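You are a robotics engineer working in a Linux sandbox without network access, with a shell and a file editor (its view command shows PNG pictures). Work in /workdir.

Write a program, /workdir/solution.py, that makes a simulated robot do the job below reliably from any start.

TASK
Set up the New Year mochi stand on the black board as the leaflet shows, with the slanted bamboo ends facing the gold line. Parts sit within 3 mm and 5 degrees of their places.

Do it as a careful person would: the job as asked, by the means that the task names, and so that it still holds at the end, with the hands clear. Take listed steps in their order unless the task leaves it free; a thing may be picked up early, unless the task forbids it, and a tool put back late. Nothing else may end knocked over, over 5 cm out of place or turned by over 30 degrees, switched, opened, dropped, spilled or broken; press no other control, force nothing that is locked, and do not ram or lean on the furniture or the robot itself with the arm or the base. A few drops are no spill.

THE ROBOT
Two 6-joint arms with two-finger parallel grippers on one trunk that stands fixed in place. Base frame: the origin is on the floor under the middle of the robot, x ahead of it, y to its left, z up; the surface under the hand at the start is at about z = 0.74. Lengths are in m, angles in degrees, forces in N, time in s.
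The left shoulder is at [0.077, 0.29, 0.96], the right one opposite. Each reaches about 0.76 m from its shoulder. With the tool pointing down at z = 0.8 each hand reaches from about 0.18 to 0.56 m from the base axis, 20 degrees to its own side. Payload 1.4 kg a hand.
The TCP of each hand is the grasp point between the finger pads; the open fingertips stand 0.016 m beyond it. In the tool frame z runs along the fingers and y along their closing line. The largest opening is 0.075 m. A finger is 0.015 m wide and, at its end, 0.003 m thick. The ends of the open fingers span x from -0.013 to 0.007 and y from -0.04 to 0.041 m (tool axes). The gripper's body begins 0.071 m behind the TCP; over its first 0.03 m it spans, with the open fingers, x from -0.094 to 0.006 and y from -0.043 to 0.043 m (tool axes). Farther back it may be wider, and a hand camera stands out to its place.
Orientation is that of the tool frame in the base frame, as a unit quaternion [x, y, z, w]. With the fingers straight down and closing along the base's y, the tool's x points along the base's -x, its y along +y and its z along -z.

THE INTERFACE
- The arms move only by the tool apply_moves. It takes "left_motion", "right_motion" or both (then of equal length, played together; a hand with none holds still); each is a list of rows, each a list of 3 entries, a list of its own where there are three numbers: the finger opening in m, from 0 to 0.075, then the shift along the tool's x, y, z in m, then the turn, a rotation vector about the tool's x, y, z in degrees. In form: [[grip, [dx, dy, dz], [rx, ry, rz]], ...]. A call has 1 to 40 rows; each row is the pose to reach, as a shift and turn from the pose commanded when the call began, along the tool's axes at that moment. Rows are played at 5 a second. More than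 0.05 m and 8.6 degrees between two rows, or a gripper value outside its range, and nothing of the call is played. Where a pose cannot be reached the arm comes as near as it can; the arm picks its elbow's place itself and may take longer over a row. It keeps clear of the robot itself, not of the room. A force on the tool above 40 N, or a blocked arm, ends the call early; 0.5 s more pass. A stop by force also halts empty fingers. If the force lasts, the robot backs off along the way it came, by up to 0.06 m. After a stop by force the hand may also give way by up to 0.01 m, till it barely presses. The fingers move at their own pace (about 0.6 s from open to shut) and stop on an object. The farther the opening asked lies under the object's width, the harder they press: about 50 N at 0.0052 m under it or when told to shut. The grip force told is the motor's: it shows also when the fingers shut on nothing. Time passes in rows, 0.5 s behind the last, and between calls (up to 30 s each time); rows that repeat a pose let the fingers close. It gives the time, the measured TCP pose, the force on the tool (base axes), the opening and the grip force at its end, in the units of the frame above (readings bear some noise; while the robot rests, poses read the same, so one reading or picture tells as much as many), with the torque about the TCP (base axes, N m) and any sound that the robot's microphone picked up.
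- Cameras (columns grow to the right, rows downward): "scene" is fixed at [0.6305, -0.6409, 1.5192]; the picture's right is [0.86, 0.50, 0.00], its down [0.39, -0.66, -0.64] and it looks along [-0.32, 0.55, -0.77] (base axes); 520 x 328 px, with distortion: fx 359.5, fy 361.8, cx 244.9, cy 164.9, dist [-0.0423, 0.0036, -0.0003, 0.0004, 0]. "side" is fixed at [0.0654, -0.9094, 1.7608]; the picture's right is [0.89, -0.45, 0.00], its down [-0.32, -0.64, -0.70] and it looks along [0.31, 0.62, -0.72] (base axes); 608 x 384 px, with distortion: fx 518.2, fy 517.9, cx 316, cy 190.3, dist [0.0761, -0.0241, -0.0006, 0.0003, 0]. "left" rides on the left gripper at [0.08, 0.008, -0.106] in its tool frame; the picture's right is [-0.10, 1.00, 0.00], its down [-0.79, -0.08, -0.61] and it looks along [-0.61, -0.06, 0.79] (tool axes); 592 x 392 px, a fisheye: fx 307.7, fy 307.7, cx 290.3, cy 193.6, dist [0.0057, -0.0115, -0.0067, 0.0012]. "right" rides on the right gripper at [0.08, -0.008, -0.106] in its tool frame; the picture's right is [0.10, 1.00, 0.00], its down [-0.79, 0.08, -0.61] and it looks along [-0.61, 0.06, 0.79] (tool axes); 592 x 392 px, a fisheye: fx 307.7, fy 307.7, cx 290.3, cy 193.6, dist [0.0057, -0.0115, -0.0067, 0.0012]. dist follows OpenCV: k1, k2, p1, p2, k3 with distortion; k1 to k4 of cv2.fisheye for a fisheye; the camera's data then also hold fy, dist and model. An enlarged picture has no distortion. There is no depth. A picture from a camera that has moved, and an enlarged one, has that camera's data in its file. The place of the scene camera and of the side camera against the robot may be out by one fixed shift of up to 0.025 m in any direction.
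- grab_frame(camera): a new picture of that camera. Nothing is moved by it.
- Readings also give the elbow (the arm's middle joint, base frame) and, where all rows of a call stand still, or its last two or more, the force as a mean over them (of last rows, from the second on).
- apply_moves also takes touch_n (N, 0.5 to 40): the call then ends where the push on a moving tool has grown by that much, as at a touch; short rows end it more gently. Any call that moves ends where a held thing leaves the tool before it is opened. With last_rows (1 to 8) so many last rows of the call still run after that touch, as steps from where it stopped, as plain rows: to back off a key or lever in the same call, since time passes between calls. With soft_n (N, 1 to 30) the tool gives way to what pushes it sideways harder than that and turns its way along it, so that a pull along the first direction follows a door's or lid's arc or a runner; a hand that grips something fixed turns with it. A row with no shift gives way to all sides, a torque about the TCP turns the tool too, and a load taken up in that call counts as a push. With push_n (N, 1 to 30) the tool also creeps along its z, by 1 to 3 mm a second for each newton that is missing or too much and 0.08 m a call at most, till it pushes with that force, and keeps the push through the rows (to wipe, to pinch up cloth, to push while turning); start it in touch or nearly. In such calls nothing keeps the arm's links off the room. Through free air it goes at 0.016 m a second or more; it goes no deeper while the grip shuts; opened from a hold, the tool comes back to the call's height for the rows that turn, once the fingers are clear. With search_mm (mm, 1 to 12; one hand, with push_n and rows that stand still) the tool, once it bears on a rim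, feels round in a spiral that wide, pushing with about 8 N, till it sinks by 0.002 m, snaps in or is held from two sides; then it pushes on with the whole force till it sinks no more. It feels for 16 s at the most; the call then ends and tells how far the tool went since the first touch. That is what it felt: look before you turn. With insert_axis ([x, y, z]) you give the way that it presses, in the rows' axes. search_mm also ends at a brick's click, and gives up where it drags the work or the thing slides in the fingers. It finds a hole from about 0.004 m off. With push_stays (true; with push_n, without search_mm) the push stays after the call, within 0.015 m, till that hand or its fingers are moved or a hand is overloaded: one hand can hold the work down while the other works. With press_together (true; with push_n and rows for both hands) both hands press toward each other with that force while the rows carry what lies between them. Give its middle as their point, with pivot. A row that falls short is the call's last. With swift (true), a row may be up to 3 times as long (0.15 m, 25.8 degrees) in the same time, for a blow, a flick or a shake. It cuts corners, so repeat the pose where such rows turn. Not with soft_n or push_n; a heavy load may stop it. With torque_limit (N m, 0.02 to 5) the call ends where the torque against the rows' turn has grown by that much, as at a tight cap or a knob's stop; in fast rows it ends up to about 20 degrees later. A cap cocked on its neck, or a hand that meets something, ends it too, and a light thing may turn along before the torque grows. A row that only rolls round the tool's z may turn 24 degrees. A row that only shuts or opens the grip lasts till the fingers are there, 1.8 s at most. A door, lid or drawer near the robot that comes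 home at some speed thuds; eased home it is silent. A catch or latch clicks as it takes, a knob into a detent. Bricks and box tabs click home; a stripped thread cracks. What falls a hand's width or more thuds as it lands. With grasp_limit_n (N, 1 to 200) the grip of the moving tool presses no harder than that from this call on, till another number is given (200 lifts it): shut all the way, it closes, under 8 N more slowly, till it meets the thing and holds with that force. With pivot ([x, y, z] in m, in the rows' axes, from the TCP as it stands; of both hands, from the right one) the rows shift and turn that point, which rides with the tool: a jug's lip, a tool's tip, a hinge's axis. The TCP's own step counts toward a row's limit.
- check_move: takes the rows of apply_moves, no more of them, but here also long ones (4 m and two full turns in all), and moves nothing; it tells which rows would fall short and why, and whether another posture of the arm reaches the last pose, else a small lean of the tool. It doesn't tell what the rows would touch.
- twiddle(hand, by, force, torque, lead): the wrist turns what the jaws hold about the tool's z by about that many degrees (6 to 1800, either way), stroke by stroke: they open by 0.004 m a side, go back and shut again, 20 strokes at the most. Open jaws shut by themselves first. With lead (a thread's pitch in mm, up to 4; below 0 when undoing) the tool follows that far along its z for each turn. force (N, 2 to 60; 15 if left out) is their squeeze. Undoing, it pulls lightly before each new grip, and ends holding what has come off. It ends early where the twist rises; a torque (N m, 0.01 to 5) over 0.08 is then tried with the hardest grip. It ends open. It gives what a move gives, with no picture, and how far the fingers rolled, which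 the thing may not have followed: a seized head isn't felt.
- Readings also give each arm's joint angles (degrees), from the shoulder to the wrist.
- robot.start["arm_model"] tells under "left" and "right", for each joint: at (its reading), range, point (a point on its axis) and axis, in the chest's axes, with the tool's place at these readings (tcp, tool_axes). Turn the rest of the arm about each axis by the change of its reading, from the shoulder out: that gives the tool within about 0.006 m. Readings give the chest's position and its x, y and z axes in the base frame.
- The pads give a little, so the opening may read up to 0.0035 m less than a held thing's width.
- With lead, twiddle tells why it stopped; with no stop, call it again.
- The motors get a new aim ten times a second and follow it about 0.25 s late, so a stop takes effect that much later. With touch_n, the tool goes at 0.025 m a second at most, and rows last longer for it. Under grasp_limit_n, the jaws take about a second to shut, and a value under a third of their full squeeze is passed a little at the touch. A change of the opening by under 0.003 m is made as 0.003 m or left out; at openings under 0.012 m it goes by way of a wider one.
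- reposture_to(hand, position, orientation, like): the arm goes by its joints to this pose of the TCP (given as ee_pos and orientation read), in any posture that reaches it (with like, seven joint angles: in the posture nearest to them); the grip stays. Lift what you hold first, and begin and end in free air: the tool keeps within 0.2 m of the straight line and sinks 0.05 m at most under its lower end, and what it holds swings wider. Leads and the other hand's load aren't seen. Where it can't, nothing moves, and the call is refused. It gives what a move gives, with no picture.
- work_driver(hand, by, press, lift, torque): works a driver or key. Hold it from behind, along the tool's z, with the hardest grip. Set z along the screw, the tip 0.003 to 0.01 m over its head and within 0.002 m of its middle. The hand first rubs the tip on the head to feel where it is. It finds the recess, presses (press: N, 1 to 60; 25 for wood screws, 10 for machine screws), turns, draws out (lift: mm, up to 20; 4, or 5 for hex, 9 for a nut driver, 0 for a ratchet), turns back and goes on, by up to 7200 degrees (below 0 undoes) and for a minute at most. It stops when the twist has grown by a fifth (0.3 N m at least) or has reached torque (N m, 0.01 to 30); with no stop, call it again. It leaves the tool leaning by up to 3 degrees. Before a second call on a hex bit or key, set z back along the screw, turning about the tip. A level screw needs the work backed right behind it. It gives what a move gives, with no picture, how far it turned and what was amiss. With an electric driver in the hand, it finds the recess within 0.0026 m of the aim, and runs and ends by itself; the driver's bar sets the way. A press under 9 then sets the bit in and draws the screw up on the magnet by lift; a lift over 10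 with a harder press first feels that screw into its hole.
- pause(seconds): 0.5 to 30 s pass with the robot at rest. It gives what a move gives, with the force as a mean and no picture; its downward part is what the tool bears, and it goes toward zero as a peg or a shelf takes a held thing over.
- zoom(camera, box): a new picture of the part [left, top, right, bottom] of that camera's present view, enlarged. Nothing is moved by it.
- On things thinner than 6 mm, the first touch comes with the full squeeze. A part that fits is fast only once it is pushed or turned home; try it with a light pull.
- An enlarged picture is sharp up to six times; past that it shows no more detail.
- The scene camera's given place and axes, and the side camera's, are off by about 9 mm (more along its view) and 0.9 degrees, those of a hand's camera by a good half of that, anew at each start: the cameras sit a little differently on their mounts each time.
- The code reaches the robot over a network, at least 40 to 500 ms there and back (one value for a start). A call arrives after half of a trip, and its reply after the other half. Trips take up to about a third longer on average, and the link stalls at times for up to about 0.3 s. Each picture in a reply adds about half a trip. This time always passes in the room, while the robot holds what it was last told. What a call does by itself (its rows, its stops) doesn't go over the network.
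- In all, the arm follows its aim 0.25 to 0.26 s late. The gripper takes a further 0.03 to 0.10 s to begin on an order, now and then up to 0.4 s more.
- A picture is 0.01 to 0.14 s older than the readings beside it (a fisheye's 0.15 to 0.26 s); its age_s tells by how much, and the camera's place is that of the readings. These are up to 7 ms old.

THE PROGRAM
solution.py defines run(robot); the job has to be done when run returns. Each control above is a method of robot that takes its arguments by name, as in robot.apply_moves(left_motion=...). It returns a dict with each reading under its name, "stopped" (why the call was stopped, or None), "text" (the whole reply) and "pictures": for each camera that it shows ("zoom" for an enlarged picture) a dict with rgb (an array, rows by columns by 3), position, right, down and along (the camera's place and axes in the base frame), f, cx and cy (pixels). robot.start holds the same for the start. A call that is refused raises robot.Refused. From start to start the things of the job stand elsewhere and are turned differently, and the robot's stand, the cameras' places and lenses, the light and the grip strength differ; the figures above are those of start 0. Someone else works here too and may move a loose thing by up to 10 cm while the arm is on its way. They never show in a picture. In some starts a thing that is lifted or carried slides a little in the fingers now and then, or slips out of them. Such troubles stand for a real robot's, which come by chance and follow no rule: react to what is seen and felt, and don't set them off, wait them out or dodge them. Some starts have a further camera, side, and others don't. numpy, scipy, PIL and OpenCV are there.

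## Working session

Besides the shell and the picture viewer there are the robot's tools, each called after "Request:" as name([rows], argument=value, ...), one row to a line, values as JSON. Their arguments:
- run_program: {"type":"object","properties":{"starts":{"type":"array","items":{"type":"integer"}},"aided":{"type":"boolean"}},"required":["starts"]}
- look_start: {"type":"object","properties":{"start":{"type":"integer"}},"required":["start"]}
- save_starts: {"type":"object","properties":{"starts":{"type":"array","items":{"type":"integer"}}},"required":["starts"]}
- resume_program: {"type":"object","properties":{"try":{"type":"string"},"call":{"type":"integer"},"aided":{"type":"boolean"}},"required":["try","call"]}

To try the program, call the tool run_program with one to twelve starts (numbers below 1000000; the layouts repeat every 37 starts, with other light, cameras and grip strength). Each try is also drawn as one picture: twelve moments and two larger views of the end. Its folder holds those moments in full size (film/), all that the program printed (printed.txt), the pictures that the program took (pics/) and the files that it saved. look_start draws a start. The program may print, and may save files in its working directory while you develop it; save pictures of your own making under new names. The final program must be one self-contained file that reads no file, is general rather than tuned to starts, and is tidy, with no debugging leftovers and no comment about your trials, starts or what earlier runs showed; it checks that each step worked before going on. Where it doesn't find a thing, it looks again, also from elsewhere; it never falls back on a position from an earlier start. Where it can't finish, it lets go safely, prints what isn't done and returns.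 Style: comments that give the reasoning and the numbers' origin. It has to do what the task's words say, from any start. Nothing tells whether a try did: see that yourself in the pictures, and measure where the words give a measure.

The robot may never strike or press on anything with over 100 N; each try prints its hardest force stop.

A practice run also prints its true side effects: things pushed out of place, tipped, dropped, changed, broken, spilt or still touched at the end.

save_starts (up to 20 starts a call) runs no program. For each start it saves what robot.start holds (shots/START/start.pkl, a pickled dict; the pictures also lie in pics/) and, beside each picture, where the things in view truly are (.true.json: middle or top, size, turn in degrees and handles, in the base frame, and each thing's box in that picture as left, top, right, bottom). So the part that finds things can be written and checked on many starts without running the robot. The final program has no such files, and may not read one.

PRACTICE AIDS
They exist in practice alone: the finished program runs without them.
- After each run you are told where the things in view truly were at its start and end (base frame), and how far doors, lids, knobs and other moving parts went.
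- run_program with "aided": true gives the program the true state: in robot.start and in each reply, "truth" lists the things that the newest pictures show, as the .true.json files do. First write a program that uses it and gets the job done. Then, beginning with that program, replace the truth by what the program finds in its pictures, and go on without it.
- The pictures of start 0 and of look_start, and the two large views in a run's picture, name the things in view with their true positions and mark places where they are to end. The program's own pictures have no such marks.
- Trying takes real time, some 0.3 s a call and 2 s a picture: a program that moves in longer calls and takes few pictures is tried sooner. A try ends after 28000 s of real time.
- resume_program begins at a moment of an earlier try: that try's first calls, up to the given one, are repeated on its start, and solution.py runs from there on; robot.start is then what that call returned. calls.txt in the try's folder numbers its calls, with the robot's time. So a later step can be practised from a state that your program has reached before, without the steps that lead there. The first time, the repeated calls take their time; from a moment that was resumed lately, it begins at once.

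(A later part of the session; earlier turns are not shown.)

```bash
cd /workdir; cat src/30_arm.py src/80_eyes.py; cat exp/hook.py
```

```text
# The arm's errors, with what is known of them beforehand (mean, spread). They were identified by
# watching the board from many postures. The offsets and the camera's seat change at every start.
OFFSET, GIVE, BACKLASH, SEAT, STAND = (slice(n, n + 6) for n in range(0, 30, 6))
ERROR_MEAN = np.r_[np.zeros(6),
                   np.array([0, -0.04, -0.015, -0.19, -0.3, -0.12]) * DEG,   # per N m on the joint
                   np.array([-0.19, -0.05, 0, 0, -0.07, -0.06]) * DEG,
                   np.zeros(6),
                   np.array([0, 0, 0, 0, -1.0 * DEG, 0])]
ERROR_SPREAD = np.r_[np.array([0.5, 0.6, 0.6, 2.5, 2.5, 2.5]) * DEG,
                     np.array([0.02, 0.02, 0.02, 0.1, 0.1, 0.1]) * DEG,
                     np.full(6, 0.07 * DEG),
                     [5 * MM] * 3, [0.5 * DEG] * 3,
                     [2 * MM] * 3, [0.3 * DEG] * 3]
STIFFNESS = np.array([80.0, 80, 80, 10, 10, 10])  # N m per radian of lag, from the force readings
OPEN = 0.075
SOFT_STEP = 5 * MM  # more than the fingers' least step of 3 mm and their play


def camera_seat(sign):
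    """The hand camera in the tool frame, as the task gives it; columns: right, down, along."""
    axes = np.array([[0.0978 * sign, -0.7867, -0.6096], [0.9952, 0.0775 * sign, 0.0596 * sign], [0, -0.6125, 0.7905]])
    return pose(Rotation.from_matrix(axes).as_matrix(), (0.08, -0.008 * sign, -0.106))


class Arm:
    """Moves one arm in true joint angles, making up for its friction and for the errors of its readings."""

    def __init__(self, robot, side):
        self.robot, self.side, self.other = robot, side, None
        self.kin = Kinematics(robot.start, side)
        self.errors = ERROR_MEAN.copy()
        self.drift = np.eye(4)  # what the calibration leaves over in the present posture, as a look at the board tells
        self.grip = OPEN
        self.load = None  # a held part
        self.span, self.closed_to = None, None  # its width in the grip, and the reading of that
        self.hold, self.first_hold = None, None  # its pose in the tool frame, now and as it was taken
        self.read(robot.start)
        self.aim, self.way, self.astray = self.q.copy(), np.zeros(6), True

    def read(self, reply):
        side = self.side
        self.reported = pose(Rotation.from_quat(reply[side + "_orientation"]).as_matrix(), reply[side + "_ee_pos"])
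        self.width = reply[side + "_gripper_width"]
        # Joint readings are rounded to 0.1 degrees; the tool's place, read to 0.1 mm, refines them.
        q = np.array(reply[side + "_joint angles"])[JOINTS] * DEG
        weight = 1 / np.array([1e-4] * 3 + [6e-4] * 3)
        J = np.vstack([self.kin.jacobian(q, self.reported[:3, 3]) * weight[:, None], np.eye(6) / 5e-4])
        miss = np.r_[offset(self.reported, self.kin.forward(q)) * weight, np.zeros(6)]
        self.q = q + np.linalg.lstsq(J, miss, rcond=None)[0]

    # The error model. Errors may be a stack, for the calibration's derivatives.

    def slack(self, q, lag, errors):
        """True minus read joint angles: the gears give, and take up their play, with the torque they carry."""
        torque = STIFFNESS * lag - self.kin.weight_torque(q)
        return (errors[..., OFFSET] + errors[..., GIVE] * torque
                + errors[..., BACKLASH] * np.tanh(torque / (0.002 * STIFFNESS)))

    def stand(self, errors):
        return nudged(pose(p=self.kin.base), errors[..., STAND]) @ pose(p=-self.kin.base)

    def seat(self, errors=None):
        return nudged(camera_seat(self.kin.sign), (self.errors if errors is None else errors)[..., SEAT])

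    def joints(self):
        return self.q + self.slack(self.q, self.aim - self.q, self.errors)

    def tool(self, joints=None):
        return self.drift @ self.stand(self.errors) @ self.kin.forward(self.joints() if joints is None else joints)

    def joints_for(self, T):
        return self.kin.inverse(inv(self.drift @ self.stand(self.errors)) @ T)

    def room(self, joints):
        return self.kin.room(joints - self.errors[OFFSET])

    def lag(self, q, way):
        """How far a joint that turns this way comes to rest behind its aim; measured, about 0.25 degrees scatter."""
        load = np.abs(self.kin.weight_torque(q))
        band = np.array([0.48, 0.4, 0.9, 0.55, 0.52, 0.8]) + np.array([0, 0.12, 0, 0.5, 2.6, 0]) * load
        return (np.array([0, -0.32, -0.1, -0.2, 0, 0]) + way * band) * DEG

    def aim_for(self, joints, way):
        lag = self.lag(joints, way)
        return joints - self.slack(joints, lag, self.errors) + lag

    # Motion

    def reposture(self, T):
        """A move to an absolute pose, after which the aim is known again."""
        self.aim = self.aim_for(self.joints_for(T), 0)
        T = self.kin.forward(self.aim)
        self.read(self.robot.reposture_to(hand=self.side, position=T[:3, 3].tolist(),
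                                          orientation=Rotation.from_matrix(T[:3, :3]).as_quat().tolist(),
                                          like=np.insert(self.aim / DEG, 2, 0).tolist()))
        self.way, self.astray = np.zeros(6), False

    def play(self, aims, **options):
        """Sends joint aims as rows, split to keep within a row's limits. Returns why it was stopped, if it was."""
        rows = [self.aim]
        for aim in aims:
            step = offset(self.kin.forward(aim), self.kin.forward(rows[-1]))
            parts = int(max(np.linalg.norm(step[:3]) / 0.046, np.linalg.norm(step[3:]) / (8 * DEG))) + 1
            rows += list(np.linspace(rows[-1], aim, parts + 1)[1:])
        for first in range(1, len(rows), 40):
            steps = inv(self.kin.forward(self.aim)) @ self.kin.forward(np.array(rows[first:first + 40]))
            motion = [[float(self.grip), T[:3, 3].tolist(), (rotv(T[:3, :3]) / DEG).tolist()] for T in steps]
            reply = self.robot.apply_moves(**{self.side + "_motion": motion}, **options)
            self.aim = rows[first:first + 40][-1]
            stopped = reply["stopped"] or ("short by" in reply["text"] and "a row fell short")
            for arm in self, self.other:
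                arm.read(reply)
                if stopped:  # that resets the commands of both arms
                    arm.aim, arm.way, arm.astray = arm.q.copy(), np.zeros(6), "now the measured one" not in stopped
            if stopped:
                return stopped
        return None

    def follow(self, path, rest=0):
        """Runs through true joint angles, each aim led by the lag; a joint with nothing to do is left alone."""
        if self.room(np.asarray(path)).min() < -3 * DEG:
            raise Trouble("the way leads out of the arm's reach")
        at, aim, aims = self.joints(), self.aim, []
        start, way = at, self.way
        surplus = aim - self.aim_for(at, way)  # the friction here beyond the model; it fades within a few degrees
        for goal in path:
            turns = np.abs(goal - at) > 0.04 * DEG
            surplus = np.where(turns & (np.sign(goal - at) != way), 0, surplus)
            way, at = np.where(turns, np.sign(goal - at), way), np.where(turns, goal, at)
            aim = np.where(turns, self.aim_for(goal, way) + surplus * np.exp(-np.abs(at - start) / (3 * DEG)), aim)
            aims.append(np.clip(aim, self.kin.low + 0.1 * DEG, self.kin.high - 0.1 * DEG))
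        self.way = way
        return self.play(aims + aims[-1:] * rest)

    def travel(self, corners, speed, rest=3):
        """Goes through joint angles, from the first, easing in and out."""
        gone = np.r_[0, np.cumsum(np.abs(np.diff(corners, axis=0) * (1, 1, 1, 0.7, 0.7, 0.7)).max(1))]
        along = gone[-1] * eased(int(gone[-1] / speed * 5) + 2)
        return self.follow(np.array([np.interp(along, gone, angles) for angles in np.transpose(corners)]).T, rest)

    def straight(self, A, B, speed):
        """Joint angles along the straight way from A to B, five a second. A stretched arm turns its joints
        far for a short way; a joint's turn counts as the arc of a 0.2 m lever."""
        step = offset(B, A)
        length = max(np.linalg.norm(step[:3]), 0.2 * np.abs(self.joints_for(B) - self.joints_for(A)).max())
        return self.joints_for(nudged(A, eased(int(length / speed * 5) + 2)[:, None] * step))

    def line(self, T, speed):
        return self.follow(self.straight(self.tool(), T, speed), rest=2)

    def bearing(self, joints, depth):
        """The lead of the joints that presses the load's foot straight down, as hard as an aim that much lower.
        With an aim that is merely lower the soft wrist gives way, and a long part skids by two thirds of the depth."""
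        rise = self.kin.jacobian(joints, (self.kin.forward(joints) @ self.hold)[:3, 3])[2]
        return -depth * rise / STIFFNESS / np.sum(rise ** 2 / STIFFNESS)

    def press(self, T, depth):
        path = self.straight(self.tool(), T, 0.01)
        return self.follow(np.vstack([path, path[-1] + self.bearing(path[-1], depth) * eased(2)[:, None]]), rest=2)

    def stir(self, T):
        """Bears down with a newton or two in shrinking circles round T: a part caught on its mouth finds the way in."""
        left = np.linspace(1, 0, 21)[:, None]
        path = self.joints_for(shifted(T, 3 * MM * np.sqrt(left) * turn(2, 5 * np.pi * left[:, 0])[:, 0]))
        return self.follow(path + self.bearing(path[-1], 8 * MM), rest=2)

    def nudge(self, goal, point, tolerance):
        """One small correction of the tool, judged at a point of it. Every joint that moves adds its scatter,
        twice as much if it has to reverse, so the set of joints that promises the least error is taken."""
        at, tool = self.joints(), self.tool()
        miss = offset(goal @ pose(p=point), tool @ pose(p=point)) / tolerance
        J = self.kin.jacobian(at, apply(self.kin.forward(at), point)) / tolerance[:, None]
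        best, least = None, np.inf
        for chosen in itertools.product((0, 1), repeat=6):
            if any(chosen):
                step = np.linalg.lstsq(J * chosen, miss, rcond=None)[0]
                scatter = chosen * np.where(np.sign(step) == self.way, 0.12, 0.24) * DEG * (1, 1.5, 1.5, 1, 1, 1)
                cost = np.sum((miss - J @ step) ** 2) + np.sum((J * scatter) ** 2)
                if cost < least:
                    best, least = step, cost
        return self.follow([at + best], rest=3)

    def settle(self, goal, point, tolerance, tries=6):
        """Corrects until the point is within the tolerances (three shifts, three turns) of its goal."""
        for _ in range(tries):
            if np.all(np.abs(offset(goal @ pose(p=point), self.tool() @ pose(p=point))) < tolerance):
                break
            self.nudge(goal, point, tolerance)

    def approach(self, T):
        """A straight move whose last 25 mm are slow: that lands within a millimetre; a fast one overshoots by two."""
        start = self.tool()
        slow = nudged(T, offset(start, T) * min(1, 0.025 / np.linalg.norm(start[:3, 3] - T[:3, 3])))
        return self.follow(np.vstack([self.straight(start, slow, 0.06), self.straight(slow, T, 0.012)]), rest=2)

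    def feels_load(self):
        """Empty fingers shut all the way; the thinnest part reads 2 mm."""
        return self.width > 1.2 * MM

    def relax(self):
        """Stops pressing, so that the hand doesn't start forward and drag its load as the fingers open."""
        self.way = np.zeros(6)
        return self.play([self.aim_for(self.joints(), self.way)] * 3)

    def set_grip(self, opening, rows=2, **options):
        self.grip = opening
        return self.play([self.aim] * rows, **options)

    def follow_load(self, **options):
        """Lets the fingers close till they rest on their load, or on each other. On a soft one they are sent
        only a step ahead at a time; no mochi is narrower than 20 mm."""
        for _ in range(15):
            before = self.width
            self.set_grip(before - SOFT_STEP if self.grip and before > 0.02 else 0, **options)
            if abs(self.width - before) < 0.5 * MM:
                break


def eased(rows):
    share = np.linspace(0, 1, rows + 1)[1:]
    return (share + share ** 2 * (3 - 2 * share)) / 2


# ---------------------------------------------------------------- looking

BOARD_Z = TABLE_Z + 0.022
GOOD = 0.6  # right fits have a quality of 0.7 to 1, wrong ones seldom over 0.5


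class HandView(View):
    """A hand camera's picture, kept with the arm's readings so that it can be placed anew after a calibration."""

    def __init__(self, picture, arm):
        super().__init__(picture, None)
        self.arm, self.q, self.lag, self.opening = arm, arm.q, arm.aim - arm.q, arm.width
        self.other_arm = arm_bodies(arm.other, arm.other.joints(), arm.other.width, [LINK_RADIUS] * 3)

    def tool(self):
        return self.arm.tool(self.q + self.arm.slack(self.q, self.lag, self.arm.errors))


class Eyes:
    """Finds the things in the hand cameras' pictures. The fixed cameras are too far off and miss parts of the table."""

    def __init__(self, robot, scene):
        self.robot, self.scene = robot, scene
        self.calibration = Calibration(scene.arms)

    def update(self, views):
        """Places the views, and what may hide things in them, by what is now known."""
        for view in views:
            view.camera = view.tool() @ view.arm.seat()
            view.screens = [(None, *body, 2 * MM) for body in hand_bodies(view.tool(), view.opening)[:-1]]
            view.screens += [(thing.shape, thing.pose, thing.shape.solids, 1.5 * MM) for thing in self.scene.things()]
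            view.screens += [(None, *body, 5 * MM) for body in view.other_arm]
        return views

    def whole(self, arm):
        return self.update([HandView(self.robot.grab_frame(camera=arm.side)["pictures"][arm.side], arm)])[0]

    def close_up(self, view, points):
        """An enlarged picture round these points; it shows finer detail than the whole one."""
        uv, size = view.project(points), np.array(view.rgb.shape[1::-1])
        half = min(max(0.6 * np.ptp(uv, axis=0).max(), 50), size[1] / 2 - 1)
        middle = np.clip((uv.min(0) + uv.max(0)) / 2, half, size - half)
        reply = self.robot.zoom(camera=view.arm.side, box=[int(c) for c in (*(middle - half), *(middle + half))])
        return self.update([HandView(reply["pictures"]["zoom"], view.arm)])[0]

    def calibrate(self, views):
        """From the first pictures: each camera's seat on its hand, the board's place and the arms' errors."""
        board = self.scene.board
        for arm in self.scene.arms:
            own = [view for view in views if view.arm is arm]
            for view in own:
                view.camera, view.screens = arm.seat(), []
            found = climb(own, fingers_shape(), np.eye(4), spread(5, 5, 0.5, 0.5))
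            if found.quality > GOOD and not arm.load:
                self.calibration.tips[arm] = apply(inv(arm.seat()) @ found.pose, FINGERTIPS)
        # At first a camera's direction is off by up to 7 degrees, so each view is searched by itself.
< truncated lines 282-288 >
...   for T in guesses if rough else [board.pose]:
                    found = climb([view], board.shape, T, spread(10, 12, 3.5, 3.5) if rough else spread(3, 3, 1, 1))
                    if found.quality > 0.8 and found.count > 150:
                        self.calibration.add(view, found)
                        seen.append(found.pose)
                        break
            if not all(self.calibration.records.values()):
                return False
            board.pose = self.calibration.solve(standing(*seen[0][:2, 3], BOARD_Z, yaw_of(seen[0])))
        return True

    def find_leaflet(self, views, last_look):
        """It stands behind the board, 0.2 to 0.3 m from the red block. It matters only as something to keep off,
        so if it doesn't show even at the last look, the hands keep off the nearest of these places."""
        leaflet, board = self.scene.leaflet, self.scene.board
        guesses = [board.pose @ standing(0.24, y, TABLE_Z - BOARD_Z) for y in (0, -0.07, 0.07)]
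        fits = [climb(self.update(views), leaflet.shape, T, spread(25, 3, 1, 5)) for T in guesses]
        found = max(fits, key=lambda f: f.quality)
        if found.quality > 0.45:
            leaflet.pose = standing(*found.pose[:2, 3], TABLE_Z, yaw_of(found.pose))
        elif last_look:
            leaflet.pose = board.pose @ standing(0.2, 0, TABLE_Z - BOARD_Z)

    def leads(self, part, view, last):
        """Stacks of poses worth trying for a part, one for each patch of its colour. At first it stands on the table,
        the fan facing the robot in its holder. A lost one may lie in any way, on the board or on the stack too; as its
        patch may not stand out there, a grid round the place where it was last, and its own places, are tried too."""
        scene, is_fan = self.scene, part is self.scene.fan
        stacks = [IN_HOLDER @ pose(turn(2, np.arange(-60, 61, 30) * DEG)) if is_fan else part.rests(0)]
        levels, others = [TABLE_Z], scene.bodies([part, scene.holder] if is_fan else [part])
        if part.lost:
            stacks += [part.rests(lean) for lean in part.leans]
            levels += [BOARD_Z + other.places[0, 2, 3] for other in scene.parts[:5]]
        for rests, level in itertools.product(stacks, levels):
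            feet = patches(view, part.patch, level + apply(rests[0], part.patch.height * MM * UP)[2])
            if part is scene.parts[0] and rests is stacks[0]:  # the pedestal's dark patch may run into the floor's
                feet = np.vstack([feet, square_rims(view, 26 * MM, level + part.box[:, 2].max())])
            if last is not None and rests is stacks[0]:
                feet = np.vstack([feet, last + np.mgrid[-2:3, -2:3, :1].reshape(3, -1).T * 0.015])
            for x, y, _ in feet:
                below, above = distances(np.array([[(x, y, level + z)] for z in (-2 * MM, 12 * MM)]), 0, others).min(1)
                if below < 6 * MM < above and (last is None or np.hypot(x - last[0], y - last[1]) < 0.2):
                    yield standing(x, y, level) @ rests
        if part.lost:
            yield from (T @ part.rests(0) for T in scene.free_places(part)[::part.turns])

    def find(self, part, views, last=None):
        """The best fit of a part to any lead in these views, or None."""
        tries = [(np.linalg.norm(guesses[0, :3, 3] - view.eye), view, guesses)
                 for view in self.update(views) for guesses in self.leads(part, view, last)]
        best, merit = None, GOOD - 0.25
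        for distance, view, guesses in sorted(tries, key=lambda attempt: attempt[0]):
            handicap = 0.3 * distance  # far off, even a wrong shape comes within a pixel
            if 0.95 - handicap > merit:
                lean, pivot = 7 if part.lost else 0.7, pose(p=apply(guesses[0], part.patch.height * MM * UP))
                fits = [fit([view], part.shape, T, spread_about(T, pivot, (6, 6, 1.5), (lean, lean, 12)))
                        for T in guesses]
                T = max(fits, key=sureness).pose
                found = fit([view], part.shape, T, spread_about(T, pivot, (4, 4, 1), (lean / 2, lean / 2, 8)))
                if sureness(found) - handicap > merit and self.scene.vacant(part, found.pose):
                    best, merit = found, sureness(found) - handicap
        return best

    def see_board(self, view):
        """Learns from the board in this view and makes the arm's pose agree with it. Tells whether the board showed.
        The pedestal and the dish hide much of it, so once they sit in their places their own edges count with it."""
        arm, board = view.arm, self.scene.board
        riders = [(part.shape, inv(board.pose) @ part.pose) for part in self.scene.parts[:2] if part.done]
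        found = climb([view], board.shape, board.pose, spread(3, 3, 0.7, 0.7), riders)
        if found.quality < GOOD or found.count < 60:
            return False
        if riders:  # they sit only within a millimetre of where they are thought to be, so the board has the last word
            alone = fit([view], board.shape, found.pose, spread(1, 1, 0.3, 0.3))
            found = alone if alone.quality > 0.7 and alone.count > 100 else found
        in_camera = inv(view.camera) @ found.pose
        if found.quality > 0.8 and found.count > 200:
            self.calibration.add(view, found)
            change = self.calibration.solve(board.pose) @ inv(board.pose)
            for thing in self.scene.things():
                thing.pose = change @ thing.pose
        arm.drift = np.eye(4)
        arm.drift = board.pose @ inv(view.tool() @ arm.seat() @ in_camera)
        self.update([view])
        return True

    def measure(self, part, views, spread, guesses=None):
        """Fits a part near its known pose, or the best of some guesses, in enlarged pictures. None if it isn't seen."""
        guesses = [part.pose] if guesses is None else guesses
        closes = [self.close_up(view, np.vstack([apply(T, part.box) for T in guesses])) for view in views]
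        in_holder = part is self.scene.fan and self.scene.in_holder()
        riders = [(self.scene.holder.shape, inv(IN_HOLDER))] if in_holder else []
        fits = [climb(closes, part.shape, T, spread, riders) for T in guesses]
        found = fit(closes, part.shape, max(fits, key=support if part.lost else sureness).pose, spread / 2, riders)
        if found.quality <= GOOD - 0.1:
            return None
        if part is self.scene.fan:
            return self.scene.footed(found.pose)
        T = part.alike(found.pose, part.pose)
        if part.soft and len(views) == 1 and not self.scene.hand_with(part):
            return self.scene.bedded(part, T, views[0].eye)
        return T


def sureness(found):
    """A fit's quality, less an allowance for chance where only a part of the thing shows."""
    return found.quality - 0.4 * (1 - found.share)


def support(found):
    """How many more of a fit's points lie on edges than off them. An orange that is thought to lie on its leaf
    fits as well as one that stands, but explains less of the picture."""
    return (2 * found.quality - 1) * found.count


import pickle, time, traceback
_L={'f':None,'r':None,'views':[], 'job':None}
def _log(*a):
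    _L['f'].write(' '.join(str(x) for x in a)+'\n'); _L['f'].flush()
def _v6(d): return '[%s | %s]'%(' '.join('%.1f'%(x/MM) for x in d[:3]),' '.join('%.1f'%(x/DEG) for x in d[3:]))
class _Logged:
    def __init__(s,robot): s.r=robot; s.start=robot.start; s.Refused=robot.Refused; s.n=0; s.t=0; s.truth=None; s.f=open('calls_text.txt','w')
    def __getattr__(s,name):
        def call(**kw):
            s.n+=1; r=getattr(s.r,name)(**kw); s.t=r.get('time_s',s.t); s.last=r
            if r.get('pictures') and name=='grab_frame': s.truth=r.get('truth')
            s.f.write(f'--- {s.n} {name} '+' '.join(f'{k}={len(v)} rows, last {np.round(np.r_[v[-1][0],v[-1][1],v[-1][2]],4).tolist()}' if k.endswith('motion') else f'{k}={v}' for k,v in kw.items())+'\n'+r['text']+'\n'); s.f.flush()
            if r.get('stopped'): _log('   !! stopped',s.n,r['stopped'])
            for l in r['text'].split('\n'):
                if 'sound' in l.lower() or 'hear' in l.lower() or 'short by' in l: _log('   !!',s.n,l[:200])
            return r
        return call
_TN={'pedestal':('wooden pedestal',0),'dish':('offering dish',0),'large mochi':('large round mochi',0),'small mochi':('small round mochi',0),'orange':('little orange',90),'fan':('paper fan',90),'posy':('bamboo posy',90)}
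def _truth(part,T):
    """estimate minus truth, both relative to the board"""
    tr=_L['r'].truth; sc=_L['job'].scene
    if not tr or part.name not in _TN: return ''
    for t in tr:
        if t['name']=='lacquer board': _L['B']=standing(t['centre'][0]-.006,t['centre'][1],.762,(t['yaw']+90)*DEG)
    c=[t for t in tr if t['name']==_TN[part.name][0]]
    if not c or 'B' not in _L: return ''
    E=_L['B']@inv(sc.board.pose)@T; mid=apply(E,np.array([0,0,part.box[:,2].max()/2]))
    t=min(c,key=lambda t:np.linalg.norm(np.array(t['centre'])-mid))
    return 'est-truth %.1f %.1f z%.1f yaw %.1f lean %.1f/%s'%(*((mid-t['centre'])[:2]/MM),(E[2,3]-t['foot_top_z'][0])/MM,wrap(yaw_of(E)-(t['yaw']+_TN[part.name][1])*DEG,2*np.pi/part.turns)/DEG if part.turns<5 else 0,lean_of(E)/DEG,t.get('tilt'))
def _wrap(cls,name,before=None,after=None):
    if not hasattr(cls,name): return
    old=getattr(cls,name)
    def new(self,*a,**k):
        if before: before(self,*a,**k)
        r=old(self,*a,**k)
        if after: after(r,self,*a,**k)
        return r
    setattr(cls,name,new)
def _at(): return '@%d t%.0f'%(_L['r'].n,_L['r'].t)
_fit0=fit
def fit(views,shape,T,spread,*a):
    f=_fit0(views,shape,T,spread,*a); _L['fit']=f; _L['guess']=T; return f
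def _keep(view):
    sc=_L['job'].scene
    _L['views'].append(dict(n=_L['r'].n,side=view.arm.side,pic={k:v for k,v in list(_L['r'].last['pictures'].values())[0].items()},q=view.q,lag=view.lag,opening=view.opening,camera=view.camera,tool=view.tool(),errors=view.arm.errors.copy(),drift=view.arm.drift,
        poses=[t.pose for t in (sc.board,sc.leaflet,sc.holder,*sc.parts)],other=(view.arm.other.q,view.arm.other.aim,view.arm.other.width,view.arm.other.errors.copy()),truth=_L['r'].truth,hold=view.arm.hold if view.arm.load else None))
_wrap(Eyes,'whole',after=lambda r,s,*a,**k:_keep(r)); _wrap(Eyes,'close_up',after=lambda r,s,*a,**k:_keep(r))
_wrap(Eyes,'calibrate',after=lambda r,s,v:_log('calibrated',r,[len(x) for x in s.calibration.records.values()],len(s.calibration.tips),_at()))
_wrap(Eyes,'find',after=lambda r,s,p,v,*a,**k:_log('  find',p.name,len(v),'none' if r is None else 'q%.2f n%d (%.3f %.3f %.0f) %s'%(r.quality,r.count,*r.pose[:2,3],yaw_of(r.pose)/DEG,_truth(p,r.pose))))
_wrap(Eyes,'see_board',after=lambda r,s,v:_log('  board',r,'q%.2f n%d'%(_L['fit'].quality,_L['fit'].count),'seen',_v6(offset(_L['fit'].pose,_L['guess'])),'drift',_v6(offset(v.arm.drift@s.scene.board.pose,s.scene.board.pose))))
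_wrap(Eyes,'measure',after=lambda r,s,p,*a,**k:_log('  measure',p.name,_at(),'q%.2f n%d'%(_L['fit'].quality,_L['fit'].count),'NONE' if r is None else _v6(offset(r,p.pose))+' '+_truth(p,r)))
def _plan(m,s,p,*a,**k):
    d=lambda T:'%d/%d'%(lean_of(-T)/DEG,m.arm.room(m.arm.joints_for(T))/DEG)
    _log('PLAN',p.name,_at(),m.arm.side,'cost %.1f'%m.cost,d(p.pose@m.grip),'held' if s.hand_with(p) else '','>',d(m.goal@m.grip),'goal',np.round((inv(s.board.pose)@m.goal)[:3,3]/MM).tolist(),'handover' if m.taker else '')
_wrap(Scene,'plan',after=_plan)
_wrap(Arm,'approach',after=lambda r,s,T,*a,**k:_log('  approach',_at(),_v6(offset(s.tool(),T))))
_wrap(Arm,'nudge',after=lambda r,s,g,p,t:_log('  nudge',_v6(offset(s.tool()@pose(p=p),g@pose(p=p)))))
_wrap(Arm,'set_grip',after=lambda r,s,o,*a,**k:_log('  grip',_at(),'%.1f -> %.1f mm %.1f N'%(o/MM,s.width/MM,s.squeeze)))
_wrap(Scene,'misplacement',after=lambda r,s,p,*a:_log('  MISPLACED',p.name,'%.2f'%r))
_wrap(Arm,'feels_load',after=lambda r,s:r or _log('  feels',r,'%.1f mm %.1f N'%(s.width/MM,s.squeeze)))
_wrap(Job,'watch',after=lambda r,s,a,p:_log('  watch',_at(),a.side,'face %.2f'%abs(unit(apply(p.pose,p.middle)-(a.tool()@a.seat())[:3,3])@p.pose[:3,0])))
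_wrap(Job,'release',before=lambda s,a,T=None:T is not None and _log('  SEATED',_v6(offset(a.tool()@a.hold,T))))
_wrap(Job,'steady_fan',before=lambda s:_log('NOTE steady'))
_L['moves']=[]
def _f0(s,path,*a,**k): _L['m']=dict(n=_L['r'].n,side=s.side,q0=s.q.copy(),at0=s.joints(),aim0=s.aim.copy(),way0=s.way.copy(),path=np.array(path),errors=s.errors.copy(),by=traceback.extract_stack(limit=3)[0].name,load=s.load and s.load.name)
def _f1(r,s,path,*a,**k): _L['moves'].append(dict(_L['m'],q1=s.q.copy(),at1=s.joints(),aim1=s.aim.copy(),way1=s.way.copy(),stopped=r))
_wrap(Arm,'follow',_f0,_f1)
_wrap(Job,'__init__',after=lambda r,s,robot:_L.update(job=s))
_T0=Trouble.__init__
def _T(self,*a): _log('TROUBLE',_at(),*a); _T0(self,*a)
Trouble.__init__=_T
_run0=run
def run(robot):
    _L['f']=open('log.txt','w'); _L['r']=_Logged(robot)
    try: _run0(_L['r'])
    except Exception: _log(traceback.format_exc()); print('EXC',traceback.format_exc().split('\n')[-2][-70:])
    _log('END',_at(),'cpu %.0f'%time.process_time())
    pickle.dump((_L['views'],{k:v for k,v in robot.start.items() if k!='pictures'}),open('views.pkl','wb')); pickle.dump(_L['moves'],open('moves.pkl','wb'))
def _snap():
    j=_L['job']; sc=j.scene
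    S=dict(n=_L['r'].n,arms=[{k:(sc.parts.index(v) if k=='load' and v is not None else v) for k,v in a.__dict__.items() if k not in('robot','kin','other')} for a in j.arms],
           things=[{k:v for k,v in t.__dict__.items() if k in('pose','lost','done','tries','doubts','care','miss')} for t in (sc.board,sc.leaflet,sc.holder,*sc.parts)])
    _L.setdefault('snaps',[]).append(pickle.loads(pickle.dumps(S))); pickle.dump(_L['snaps'],open('snaps.pkl','wb'))
_wrap(Scene,'plan',before=lambda *a,**k:_snap()); _wrap(Job,'watch',before=lambda *a,**k:_snap())
_T1=Trouble.__init__
def _T2(self,*a): _snap(); _T1(self,*a)
Trouble.__init__=_T2
def _foot(s):
    sc=_L['job'].scene; return _v6(min((offset(s.tool()@s.hold,T) for T in sc.board.pose@s.load.places),key=lambda d:np.linalg.norm(d*(1,1,1,.1,.1,.1))))
_wrap(Arm,'stir',after=lambda r,s,T:_log('  stir',_at(),_foot(s)))
_wrap(Arm,'press',before=lambda s,T,d:d==0 and _log('  over',_foot(s)),after=lambda r,s,T,d:_log('  press',_at(),_foot(s)))
_wrap(Arm,'read',after=lambda r,s,reply:setattr(s,'squeeze',reply[s.side+'_grasp_force']))
_wrap(Job,'inspect',before=lambda s:_log('INSPECT',_at()))
def _peek(r,s,o,*a,**k):
    sc=_L['job'].scene
    if sc.fan.pose is not None and sc.due() is sc.fan and sc.on_board(sc.fan) and o>0:
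        t=[t for t in _L['r'].grab_frame(camera=s.other.side).get('truth') or [] if t['name']=='paper fan']
        _log('  PEEK fan tilt',t and (t[0]['tilt'],t[0]['centre']))
_wrap(Arm,'follow_load',after=lambda r,s,**k:_log('  await',_at(),'%.1f mm %.1f N'%(s.width/MM,s.squeeze)))
```

```bash
cd /workdir; cat src/70_planning.py
```

```text
# ---------------------------------------------------------------- clearance, ways and plans

HOVER = 22 * MM      # a part's foot above the mouth of its place; slow descents this long land best
TRAVEL_ROOM = 0.022  # beside a moving arm, which trails its aim and cuts corners
TRAVEL_SPEED = 25 * DEG
LINK_RADIUS = 0.04
# The controller keeps this far from the axes of the other upper arm, forearm and wrist, as check_move shows.
LINK_GUARDS = 0.14, 0.11, 0.095
TRUNK = [cuboid((-200, 145), (-400, 400), (0, 930)), cuboid((-100, 115), (-100, 100), (930, 1700))]
# Other people's things stand farther along the bench, none within 0.58 m of the board's middle.
NEIGHBOURS = [cuboid((-300, 400), y, (-22, 80)) for y in ((570, 1200), (-1200, -570))]
NEIGHBOURS += [cuboid((80, 400), (540, 1200), (-22, 250))]

# A part's way to a goal with one grip. Sink: how deep it goes in there. Taker: the other hand's move, at a hand-over.
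Move = collections.namedtuple("Move", "cost arm grip width goal sink taker", defaults=[None, 0, None])


def cheapest(moves):
    return min([Move(np.inf, None, None, None), *moves], key=lambda move: move.cost)


def hand_bodies(tool, opening):
    """The hand as posed groups of solids, the camera last."""
    fingers = [(tool @ pose(p=(0, side * opening / 2, 0)), finger) for finger, side in zip(FINGERS, (1, -1))]
    return fingers + [(tool, PALM), (tool, CAMERA)]


def link_points(arm, joints):
    """The elbow, the middle of the forearm, and the two joints of the wrist."""
    points = arm.kin.links(joints)[1]
    return np.stack([points[..., 2, :], points[..., 2:4, :].mean(-2), points[..., 3, :], points[..., 4, :]], -2)


def arm_bodies(arm, joints, opening, radii=LINK_GUARDS):
    ball = lathe([(450, -1000), (1050, -420), (1050, 420), (450, 1000)], sides=8).points
    points = arm.kin.links(joints)[1]
    links = [Solid(np.vstack([r * ball + points[i], r * ball + points[i + 1]])) for i, r in enumerate(radii, 1)]
    return [(np.eye(4), links)] + hand_bodies(arm.tool(joints), opening)


def arm_distances(arm, joints, opening, bodies, load=None, care=1):
    """Distances as above for the arm at a stack of joint angles; the load is points in the tool frame."""
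    hand, needs = HAND_POINTS + HAND_SIDES * np.reshape(opening, (-1, 1, 1)) / 2, care * HAND_ROOM
    if load is not None:
        hand, needs = np.vstack([hand[0], load]), np.r_[needs, np.zeros(len(load))]
    points = np.concatenate([apply(arm.tool(joints), hand), link_points(arm, joints)], -2)
    return distances(points, np.r_[needs, np.full(4, LINK_RADIUS)], bodies)


def stand_off(part, T, tool):
    """Where the hand starts toward a grip: halfway between above it and behind it, 25 mm over the part's top."""
    way = unit(UP - tool[..., :3, 2] - tool[..., :3, 1] * tool[..., 2:3, 1])  # in the plane between the fingers
    rise = apply(T, part.box)[..., 2].max(-1) - tool[..., 2, 3] + 0.016 * np.abs(tool[..., 2, 2]) + 0.025
    return shifted(tool, way * (rise / np.maximum(way[..., 2], 0.3))[..., None])


class Scene:
    """What is known of the bench, and what the arms can do on it."""

    def __init__(self, arms):
        self.arms, self.parts = arms, parts_in_order()
        arms[1].other, arms[0].other = arms
        self.board = Thing("board", board_shape(), Patch(IS_RED, 8, (600, 3500)))
        self.leaflet, self.holder = Thing("leaflet", leaflet_shape()), Thing("fan holder", holder_shape())
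        self.fan = next(part for part in self.parts if part.name == "fan")

    def due(self):
        return next((part for part in self.parts if not part.done), None)

    def carry_loads(self):
        for arm in self.arms:
            if arm.load:
                arm.load.pose = arm.tool() @ arm.hold

    def things(self, without=()):
        self.carry_loads()
        return [thing for thing in (self.board, self.leaflet, self.holder, *self.parts)
                if thing.pose is not None and thing not in without]

    def bodies(self, without=()):
        found = [(thing.pose, thing.shape.solids) for thing in self.things(without)] + [(np.eye(4), TRUNK)]
        if self.board.pose is not None:
            found.append((standing(*self.board.pose[:3, 3]), NEIGHBOURS))
        return found

    def bodies_for(self, arm):
        """All that this arm must keep off, the other arm included, and the points of its own load."""
        other = arm.other
        load = arm.load and apply(arm.hold, arm.load.points)
        return self.bodies([arm.load]) + arm_bodies(other, other.joints(), other.grip), load

    # Ways

    def way(self, arm, goal):
        """The shortest clear way to these joint angles, by way of poses above and behind its ends: its corners
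        and its speed. Where no roomy way exists, one with half the room is taken at half the speed."""
        start = arm.joints()
        bodies, load = self.bodies_for(arm)
        ends = np.array([start, goal])
        end_room = arm_distances(arm, ends, arm.grip, bodies, load)
        known = {}

        def clear(a, b, care):
            if (a.tobytes(), b.tobytes()) not in known:
                path = np.linspace(a, b, int(np.abs(b - a).max() / (2 * DEG)) + 2)
                gone = np.linalg.norm(arm.tool(path)[:, None, :3, 3] - arm.tool(ends)[:, :3, 3], axis=-1)
                known[a.tobytes(), b.tobytes()] = gone[..., None], arm_distances(arm, path, arm.grip, bodies, load)
            gone, room = known[a.tobytes(), b.tobytes()]
            # Near its ends a way may be as tight as they are.
            return np.all(room >= np.minimum((end_room - 2 * MM + 0.2 * care ** 2 * gone).min(1), care * TRAVEL_ROOM))

        def corners(joints):
            T = arm.tool(joints)
            back = unit((arm.kin.base - T[:3, 3]) * (1, 1, 0))
            shifts = np.array([up * UP + b * back
                               for up in (0.03, 0.06, 0.1, 0.15, 0.21) for b in (0, 0.04, 0.09, 0.16)])
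            found = arm.joints_for(shifted(T, shifts))
            found[:, 3] = np.minimum(found[:, 3], 80 * DEG)  # high up, the hand has to lean forward
            return [joints, *found[arm.room(found) > 3 * DEG]]

        def length(way):
            return np.linalg.norm(np.diff(way, axis=0) * (1, 1, 1, 0.5, 0.5, 0.3), axis=1).sum()

        ways = sorted(((start, a, b, goal) for a in corners(start) for b in corners(goal)), key=length)
        for care, way in itertools.product((1, 0.5), ways):
            if clear(*way[:2], care) and clear(*way[2:], care) and clear(*way[1:3], care):
                return np.array(way), care * TRAVEL_SPEED
        return None

    def viewpoints(self, arm, points, distance, without=()):
        """Poses of the tool from which the camera sees these points from that far, clear of its fingers.
        Each has a cost that grows with what is hidden, and as the arm nears a joint's end or a thing."""
        headings, tilts = np.mgrid[-100:101:12.5, -30:51:10].reshape(2, -1) * DEG
        R, seat = turn(2, headings) @ turn(1, -tilts) @ FINGERS_DOWN, arm.seat()
        tools = pose(R, points.mean(0) - R @ apply(seat, distance * unit(np.array([0, -0.25, 1]))))
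        joints, (bodies, _) = arm.joints_for(tools), self.bodies_for(arm)
        able = arm.room(joints) > 6 * DEG
        gaps = arm_distances(arm, joints[able], OPEN, bodies).min(-1) if able.any() else []
        other, found = arm.other, []
        screens = self.bodies(without) + arm_bodies(other, other.joints(), other.width, [LINK_RADIUS] * 3)
        for T, q, gap in zip(tools[able], joints[able], gaps):
            if gap > 0.015:
                eye = (T @ seat)[:3, 3]
                hidden = np.any([solid.hides(apply(inv(B), eye), apply(inv(B), points), 0)
                                 for B, solids in screens for solid in solids], 0)
                found.append((3 * hidden.mean() + np.exp(-arm.room(q) / (15 * DEG)) + 40 * (FAR - gap), T))
        return found

    # Plans

    @staticmethod
    def effort(arm, part, T, grips, widths, bodies):
        """How awkward it is to take or leave a part at T with these grips: infinite if impossible, else a sum
        that grows as joints near their ends, as the hand leans, and as it nears something. Without bodies,
        only the joints are judged. T may be a stack."""
        tools = T @ grips
        # The grip is judged a little raised, as the fingertips may brush what the part stands on.
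        raised, hovering = shifted(tools, 3 * MM * UP), shifted(tools, (part.sink + HOVER) * UP)
        stations = np.stack([raised, stand_off(part, T, tools), hovering])
        joints = arm.joints_for(stations)
        room = arm.room(joints).min(0)
        cost = 2 * np.exp(-np.maximum(room, 0) / (6 * DEG)) + 0.2 * ((lean_of(-tools) - 15 * DEG) / (45 * DEG)) ** 2
        # An arm that is nearly straight is soft up and down and can hardly correct its reach.
        cost += 2 * np.exp(-np.maximum(joints[0, ..., 2] - 20 * DEG, 0) / (12 * DEG))
        cost = np.where(room > 2.5 * DEG, cost, np.inf)
        able = np.isfinite(cost)
        if bodies and able.any():
            openings = opening_for(np.broadcast_to(widths, able.shape)[able])
            ways = np.stack([joints[0][able], (joints[0][able] + joints[1][able]) / 2, joints[1][able]])
            gaps = arm_distances(arm, ways, openings, bodies, care=part.care).min(0)
            cost[able] += np.where(gaps.min(-1) > 0, np.exp(-np.maximum(gaps, 0) / (5 * MM)).sum(-1), np.inf)
        return cost

    def efforts(self, part, poses, grips, widths):
        """The efforts by pose, arm and grip."""
        bodies = self.bodies([part])
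        return np.array([[self.effort(arm, part, T, grips, widths, bodies) for arm in self.arms] for T in poses])

    def vacant(self, part, T):
        """Whether the part's twin, if it has one, is elsewhere than at T."""
        return all(np.linalg.norm((other.pose - T)[:3, 3]) > 0.03
                   for other in self.things([part]) if other.name == part.name)

    def free_places(self, part):
        return np.array([T for T in self.board.pose @ part.places if self.vacant(part, T)])

    def drift_below(self, part):
        """How far the part that carries this one in the stack stands off its own place."""
        n = self.parts.index(part)
        if 0 < n < 5 and self.parts[n - 1].done:
            return (self.parts[n - 1].pose - self.board.pose)[:3, 3] * (1, 1, 0)
        return np.zeros(3)

    def misplacement(self, part, seen):
        """How far a part seen there is from the nearest of its places, as a share of the 3 mm and 5 degrees allowed.
        In the stack, it has to suit both the board and the part below."""
        if part is self.fan and self.in_slot(seen):  # the slot holds its foot to 0.5 mm and its heading to 4 degrees
            return lean_of(seen) * part.middle[2] / (3 * MM)
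        middle = pose(p=part.middle)
        misses = np.array([offset(part.alike(seen, T) @ middle, T @ middle) for T in self.free_places(part)])
        misses[:, 2] /= 2  # heights are measured less well, and only tell whether it has gone home
        misses[:, :3] = max(misses[:, :3], misses[:, :3] - self.drift_below(part), key=np.linalg.norm)
        shifts, turns = np.linalg.norm(misses.reshape(-1, 2, 3), axis=2).T
        return np.maximum(shifts / (3 * MM), turns / (5 * DEG)).min()

    def free_spots(self, part, rest=np.eye(4)):
        """Poses on the table, in front of the board or beside it, where a part can be set down in this way.
        They leave a hand room round the part that is due."""
        board = self.board.pose[:3, 3] * (1, 1, 0)
        spots = board + np.mgrid[-0.17:0.06:0.02, -0.36:0.37:0.02, TABLE_Z:1].reshape(3, -1).T
        radius = np.linalg.norm(apply(rest, part.points)[:, :2], axis=1).max()
        room = distances(spots[:, None] + 0.015 * UP, radius, self.bodies([part]))[:, 1:].min(1) > 0.018
        room &= spots[:, 0] - radius > board[0] - 0.21
        if self.due() is not part and self.due().pose is not None:
            room &= np.linalg.norm(spots - self.due().pose[:3, 3], axis=1) > 0.15
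        return pose(turn(2, np.arange(0, 360, 15) * DEG), spots[room, None]).reshape(-1, 4, 4) @ rest

    def hand_with(self, part):
        return next((arm for arm in self.arms if arm.load is part), None)

    def on_board(self, part):
        """Whether a part is on or over the board. The fan's slot is near the edge, and the fan comes from beyond."""
        foot = apply(inv(self.board.pose), part.pose[:3, 3]) * (1, 1, 0)
        return self.board.shape.solids[0].distance(foot) < (0.025 if part is self.fan else 1e-6)

    def in_holder(self):
        return (self.holder.pose is not None and not self.hand_with(self.fan)
                and near(self.fan.pose, self.holder.pose @ IN_HOLDER, 8, 10))

    def in_slot(self, T):
        return near(T, self.board.pose @ self.fan.places[0], 3, 6)

    def footed(self, T):
        """Of the fan it is chiefly the leaf that shows. Where a fit has the foot at the depth of the slot but
        over a millimetre beside it, the lean is what is wrong: this pose keeps the leaf and puts the foot right."""
        miss = (self.board.pose @ self.fan.places[0] - T)[:3, 3]
        if abs(miss[2]) > 3 * MM or np.linalg.norm(miss) > 6 * MM:
            return T
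        leaf = pose(p=apply(T, LEAF_HEIGHT * UP))
        return leaf @ pose(rotm(np.cross(miss - np.clip(miss, -MM, MM), UP) / LEAF_HEIGHT)) @ inv(leaf) @ T

    def bedded(self, part, T, eye):
        """A mochi that has been gripped stays narrower, and so seems farther off. On the stack its height is known:
        this pose is moved to it along the line of sight, unless that is so flat that the height tells nothing."""
        miss, sight = (self.board.pose @ part.places[0] - T)[:3, 3], unit(apply(T, part.middle) - eye)
        if abs(miss[2]) > 6 * MM or np.linalg.norm(miss) > 0.02:
            return T
        return shifted(T, sight * miss[2] * sight[2] / (sight[2] ** 2 + 0.03))

    def tipped_in_slot(self):
        """Whether the fan is off its place chiefly because it leans forward or back."""
        forward, sideways = np.abs(self.fan.pose[2, :2])
        return self.in_slot(self.fan.pose) and forward > max(sideways, 1 * DEG)

    def topmost(self, part):
        """The highest part that rests on this one, or the part itself."""
        pile = [other for other in self.parts if other.pose is not None and not other.lost
                and np.linalg.norm((other.pose - part.pose)[:2, 3]) < 0.035]
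        return max(pile, key=lambda other: apply(other.pose, other.middle)[2])

    def holds(self, part):
        """The grips that a part's next move can begin with: their costs for each arm, their poses, their widths."""
        hand = self.hand_with(part)
        if hand:
            costs = np.array([[0 if arm is hand else np.inf] for arm in self.arms])
            return costs, inv(hand.hold)[None], np.array([hand.span])
        return self.efforts(part, [part.pose], part.grips, part.widths)[0] + part.doubts, part.grips, part.widths

    def plan(self, part, direct=True):
        """The next move of a part: to its place if one grip serves at both ends, else to a change of grip."""
        places, held = shifted(self.free_places(part), self.drift_below(part) / 2), self.hand_with(part)
        here, grips, widths = self.holds(part)
        there = self.efforts(part, places, grips, widths)
        k, a, g = np.unravel_index(np.argmin(here + there), there.shape)
        moves = [Move(here[a, g] + there[k, a, g], self.arms[a], grips[g], widths[g], places[k], part.sink)] * direct
        firsts = self.easiest(here, grips, widths)
        if cheapest(moves).cost > 4:
            if held:
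                there = self.efforts(part, places, part.grips, part.widths)
            seconds = self.easiest(there.min(0) + part.doubts, part.grips, part.widths)
            if part is self.fan:
                moves += self.hand_overs(part, firsts, seconds)
            else:
                moves += self.relays(part, firsts, self.free_spots(part), seconds)
        if np.isinf(cheapest(moves).cost) and lean_of(part.pose) > 20 * DEG:
            moves = self.rightings(part, firsts)
        if np.isfinite(cheapest(moves).cost):
            return cheapest(moves)
        if held:
            return self.way_out(part)
        raise NoGrip(f"no grip takes the {part.name} toward its place")

    def rightings(self, part, firsts):
        """Moves that stand a fallen part up on the table, or turn it as it lies so that a hand then can."""
        moves = self.relays(part, firsts, self.free_spots(part)) if part is not self.fan else []
        if np.isfinite(cheapest(moves).cost):
            return moves
        tilts = np.arctan2(-part.grips[:, 2, 0], -part.grips[:, 2, 2]) / DEG
        from_above = (tilts > 0) & (tilts < (115 if part is self.fan else 55))  # once the part stands
        leans = np.where(from_above, lean_of(-part.pose @ part.grips), np.inf)
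        seconds = self.easiest(np.array([leans, leans]), part.grips, part.widths)
        return self.relays(part, firsts, self.free_spots(part, part.resting(part.pose[:3, :3])), seconds)

    def hindrance(self, part):
        """A part on the table without which this one could be taken."""
        loose = [other for other in self.parts if not (other.done or other.pose is None or other in (part, self.fan))]
        for other in sorted(loose, key=lambda other: np.linalg.norm((other.pose - part.pose)[:3, 3]))[:3]:
            T, other.pose = other.pose, None
            try:
                self.plan(part)
                return other
            except NoGrip:
                continue
            finally:
                other.pose = T
        raise NoGrip(f"no grip takes the {part.name} toward its place")

    def way_out(self, part):
        """The move that leaves a held part safely: the fan in its holder, any other on the table."""
        to_holder = part is self.fan and self.holder.pose is not None
        spots = (self.holder.pose @ IN_HOLDER)[None] if to_holder else self.free_spots(part)
        move = cheapest(self.relays(part, self.easiest(*self.holds(part)), spots))
        if np.isinf(move.cost):
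            raise NoGrip(f"there is no place to set the {part.name} down")
        return move._replace(sink=HOLDER_DEPTH * to_holder)

    def steadying(self):
        """The best way to have the fingers on both faces of the fan's leaf as it stands in its slot."""
        costs, grips, widths = self.holds(self.fan)
        move = cheapest(self.easiest(np.where(widths < 5 * MM, costs, np.inf), grips, widths))
        if np.isinf(move.cost):
            raise NoGrip("no hand gets to the fan's leaf")
        return move

    def easiest(self, costs, grips, widths):
        return [Move(costs[a, g], self.arms[a], grips[g], widths[g])
                for a in (0, 1) for g in np.argsort(costs[a])[:12] if np.isfinite(costs[a, g])]

    def costs_at(self, part, moves, spots, bodies=None):
        return np.array([move.cost + self.effort(move.arm, part, spots, move.grip, move.width, bodies)
                         for move in moves])

    def relays(self, part, firsts, spots, seconds=None):
        """The best move with one of the first grips to one of the spots, where one of the second can take over."""
        def costs(spots, bodies):
            onward = 0 if seconds is None else self.costs_at(part, seconds, spots, bodies).min(0)
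            return self.costs_at(part, firsts, spots, bodies) + onward

        if not firsts or seconds == [] or not len(spots):
            return []
        # Clearance is slow to work out, so that is done for a sample of the spots that the joints allow.
        rough = costs(spots, None).min(0)
        order = np.argsort(rough)[:np.isfinite(rough).sum() + 1]
        spots = spots[order[np.unique((np.linspace(0, 0.7, 60) ** 2 * len(order)).astype(int))]]
        total = costs(spots, self.bodies([part]))
        i, k = np.unravel_index(np.argmin(total), total.shape)
        return [firsts[i]._replace(cost=total[i, k] + 1, goal=spots[k])]

    def hand_overs(self, part, firsts, seconds):
        """The fan can't stand by itself, so it goes from hand to hand in the air, low over the table.
        One that is picked up lying is passed leaning, as no hand gets low enough to hold it upright."""
        leans = (0, 25, 50) if not firsts or lean_of(-firsts[0].grip) > 65 * DEG else (0,)
        spots = np.array([standing(x, y, z, yaw * DEG)
                          for x in np.arange(0.36, 0.49, 0.04) for y in np.arange(-0.24, 0.25, 0.06)
                          for z in (0.78, 0.82, 0.86) for yaw in range(-60, 61, 15)])
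        hub = pose(p=FAN_HUB * MM)
        spots = np.vstack([spots @ hub @ pose(turn(1, lean * DEG)) @ inv(hub) for lean in leans])
        bodies = self.bodies([part])
        spots = spots[distances(apply(spots, part.points), 0, bodies).min(1) > 0.035]
        pairs = [(giver, taker, min(self.passing(part, giver, taker), self.passing(part, taker, giver)))
                 for giver in firsts for taker in seconds if giver.arm is not taker.arm]
        pairs = [(giver._replace(cost=giver.cost + 1 + 4 * np.exp(-gap / (5 * MM))), taker)
                 for giver, taker, gap in pairs if gap > 2 * MM]
        moves = []
        for giver, taker in sorted(pairs, key=lambda pair: pair[0].cost + pair[1].cost)[:12]:
            rough = self.costs_at(part, [giver, taker], spots).sum(0)
            best = spots[np.argsort(rough + 4 * spots[:, 2, 3])[:40]]
            total = self.costs_at(part, [giver, taker], best, bodies).sum(0) + 4 * (best[:, 2, 3] - 0.78)
            for k in np.argsort(total)[:np.isfinite(total).sum()]:
                joints = [move.arm.joints_for(best[k] @ move.grip) for move in (giver, taker)]
                giving_arm = arm_bodies(giver.arm, joints[0], giver.width)
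                links = distances(link_points(taker.arm, joints[1]), LINK_RADIUS, giving_arm)
                if links[1:].min() > 0.015:
                    moves.append(giver._replace(cost=total[k], goal=best[k], taker=taker))
                    break
        return moves

    @staticmethod
    def passing(part, moving, still):
        """The clearance between an open hand on its way to or from a part and the hand that holds it."""
        away = (stand_off(part, np.eye(4), moving.grip) - moving.grip)[:3, 3]
        tools = np.array([shifted(moving.grip, share * away) for share in (0, 0.15, 0.4)])
        hand = apply(tools, HAND_POINTS + HAND_SIDES * opening_for(moving.width) / 2)
        return distances(hand, HAND_ROOM / 2, hand_bodies(still.grip, still.width))[:, 1:].min()
```

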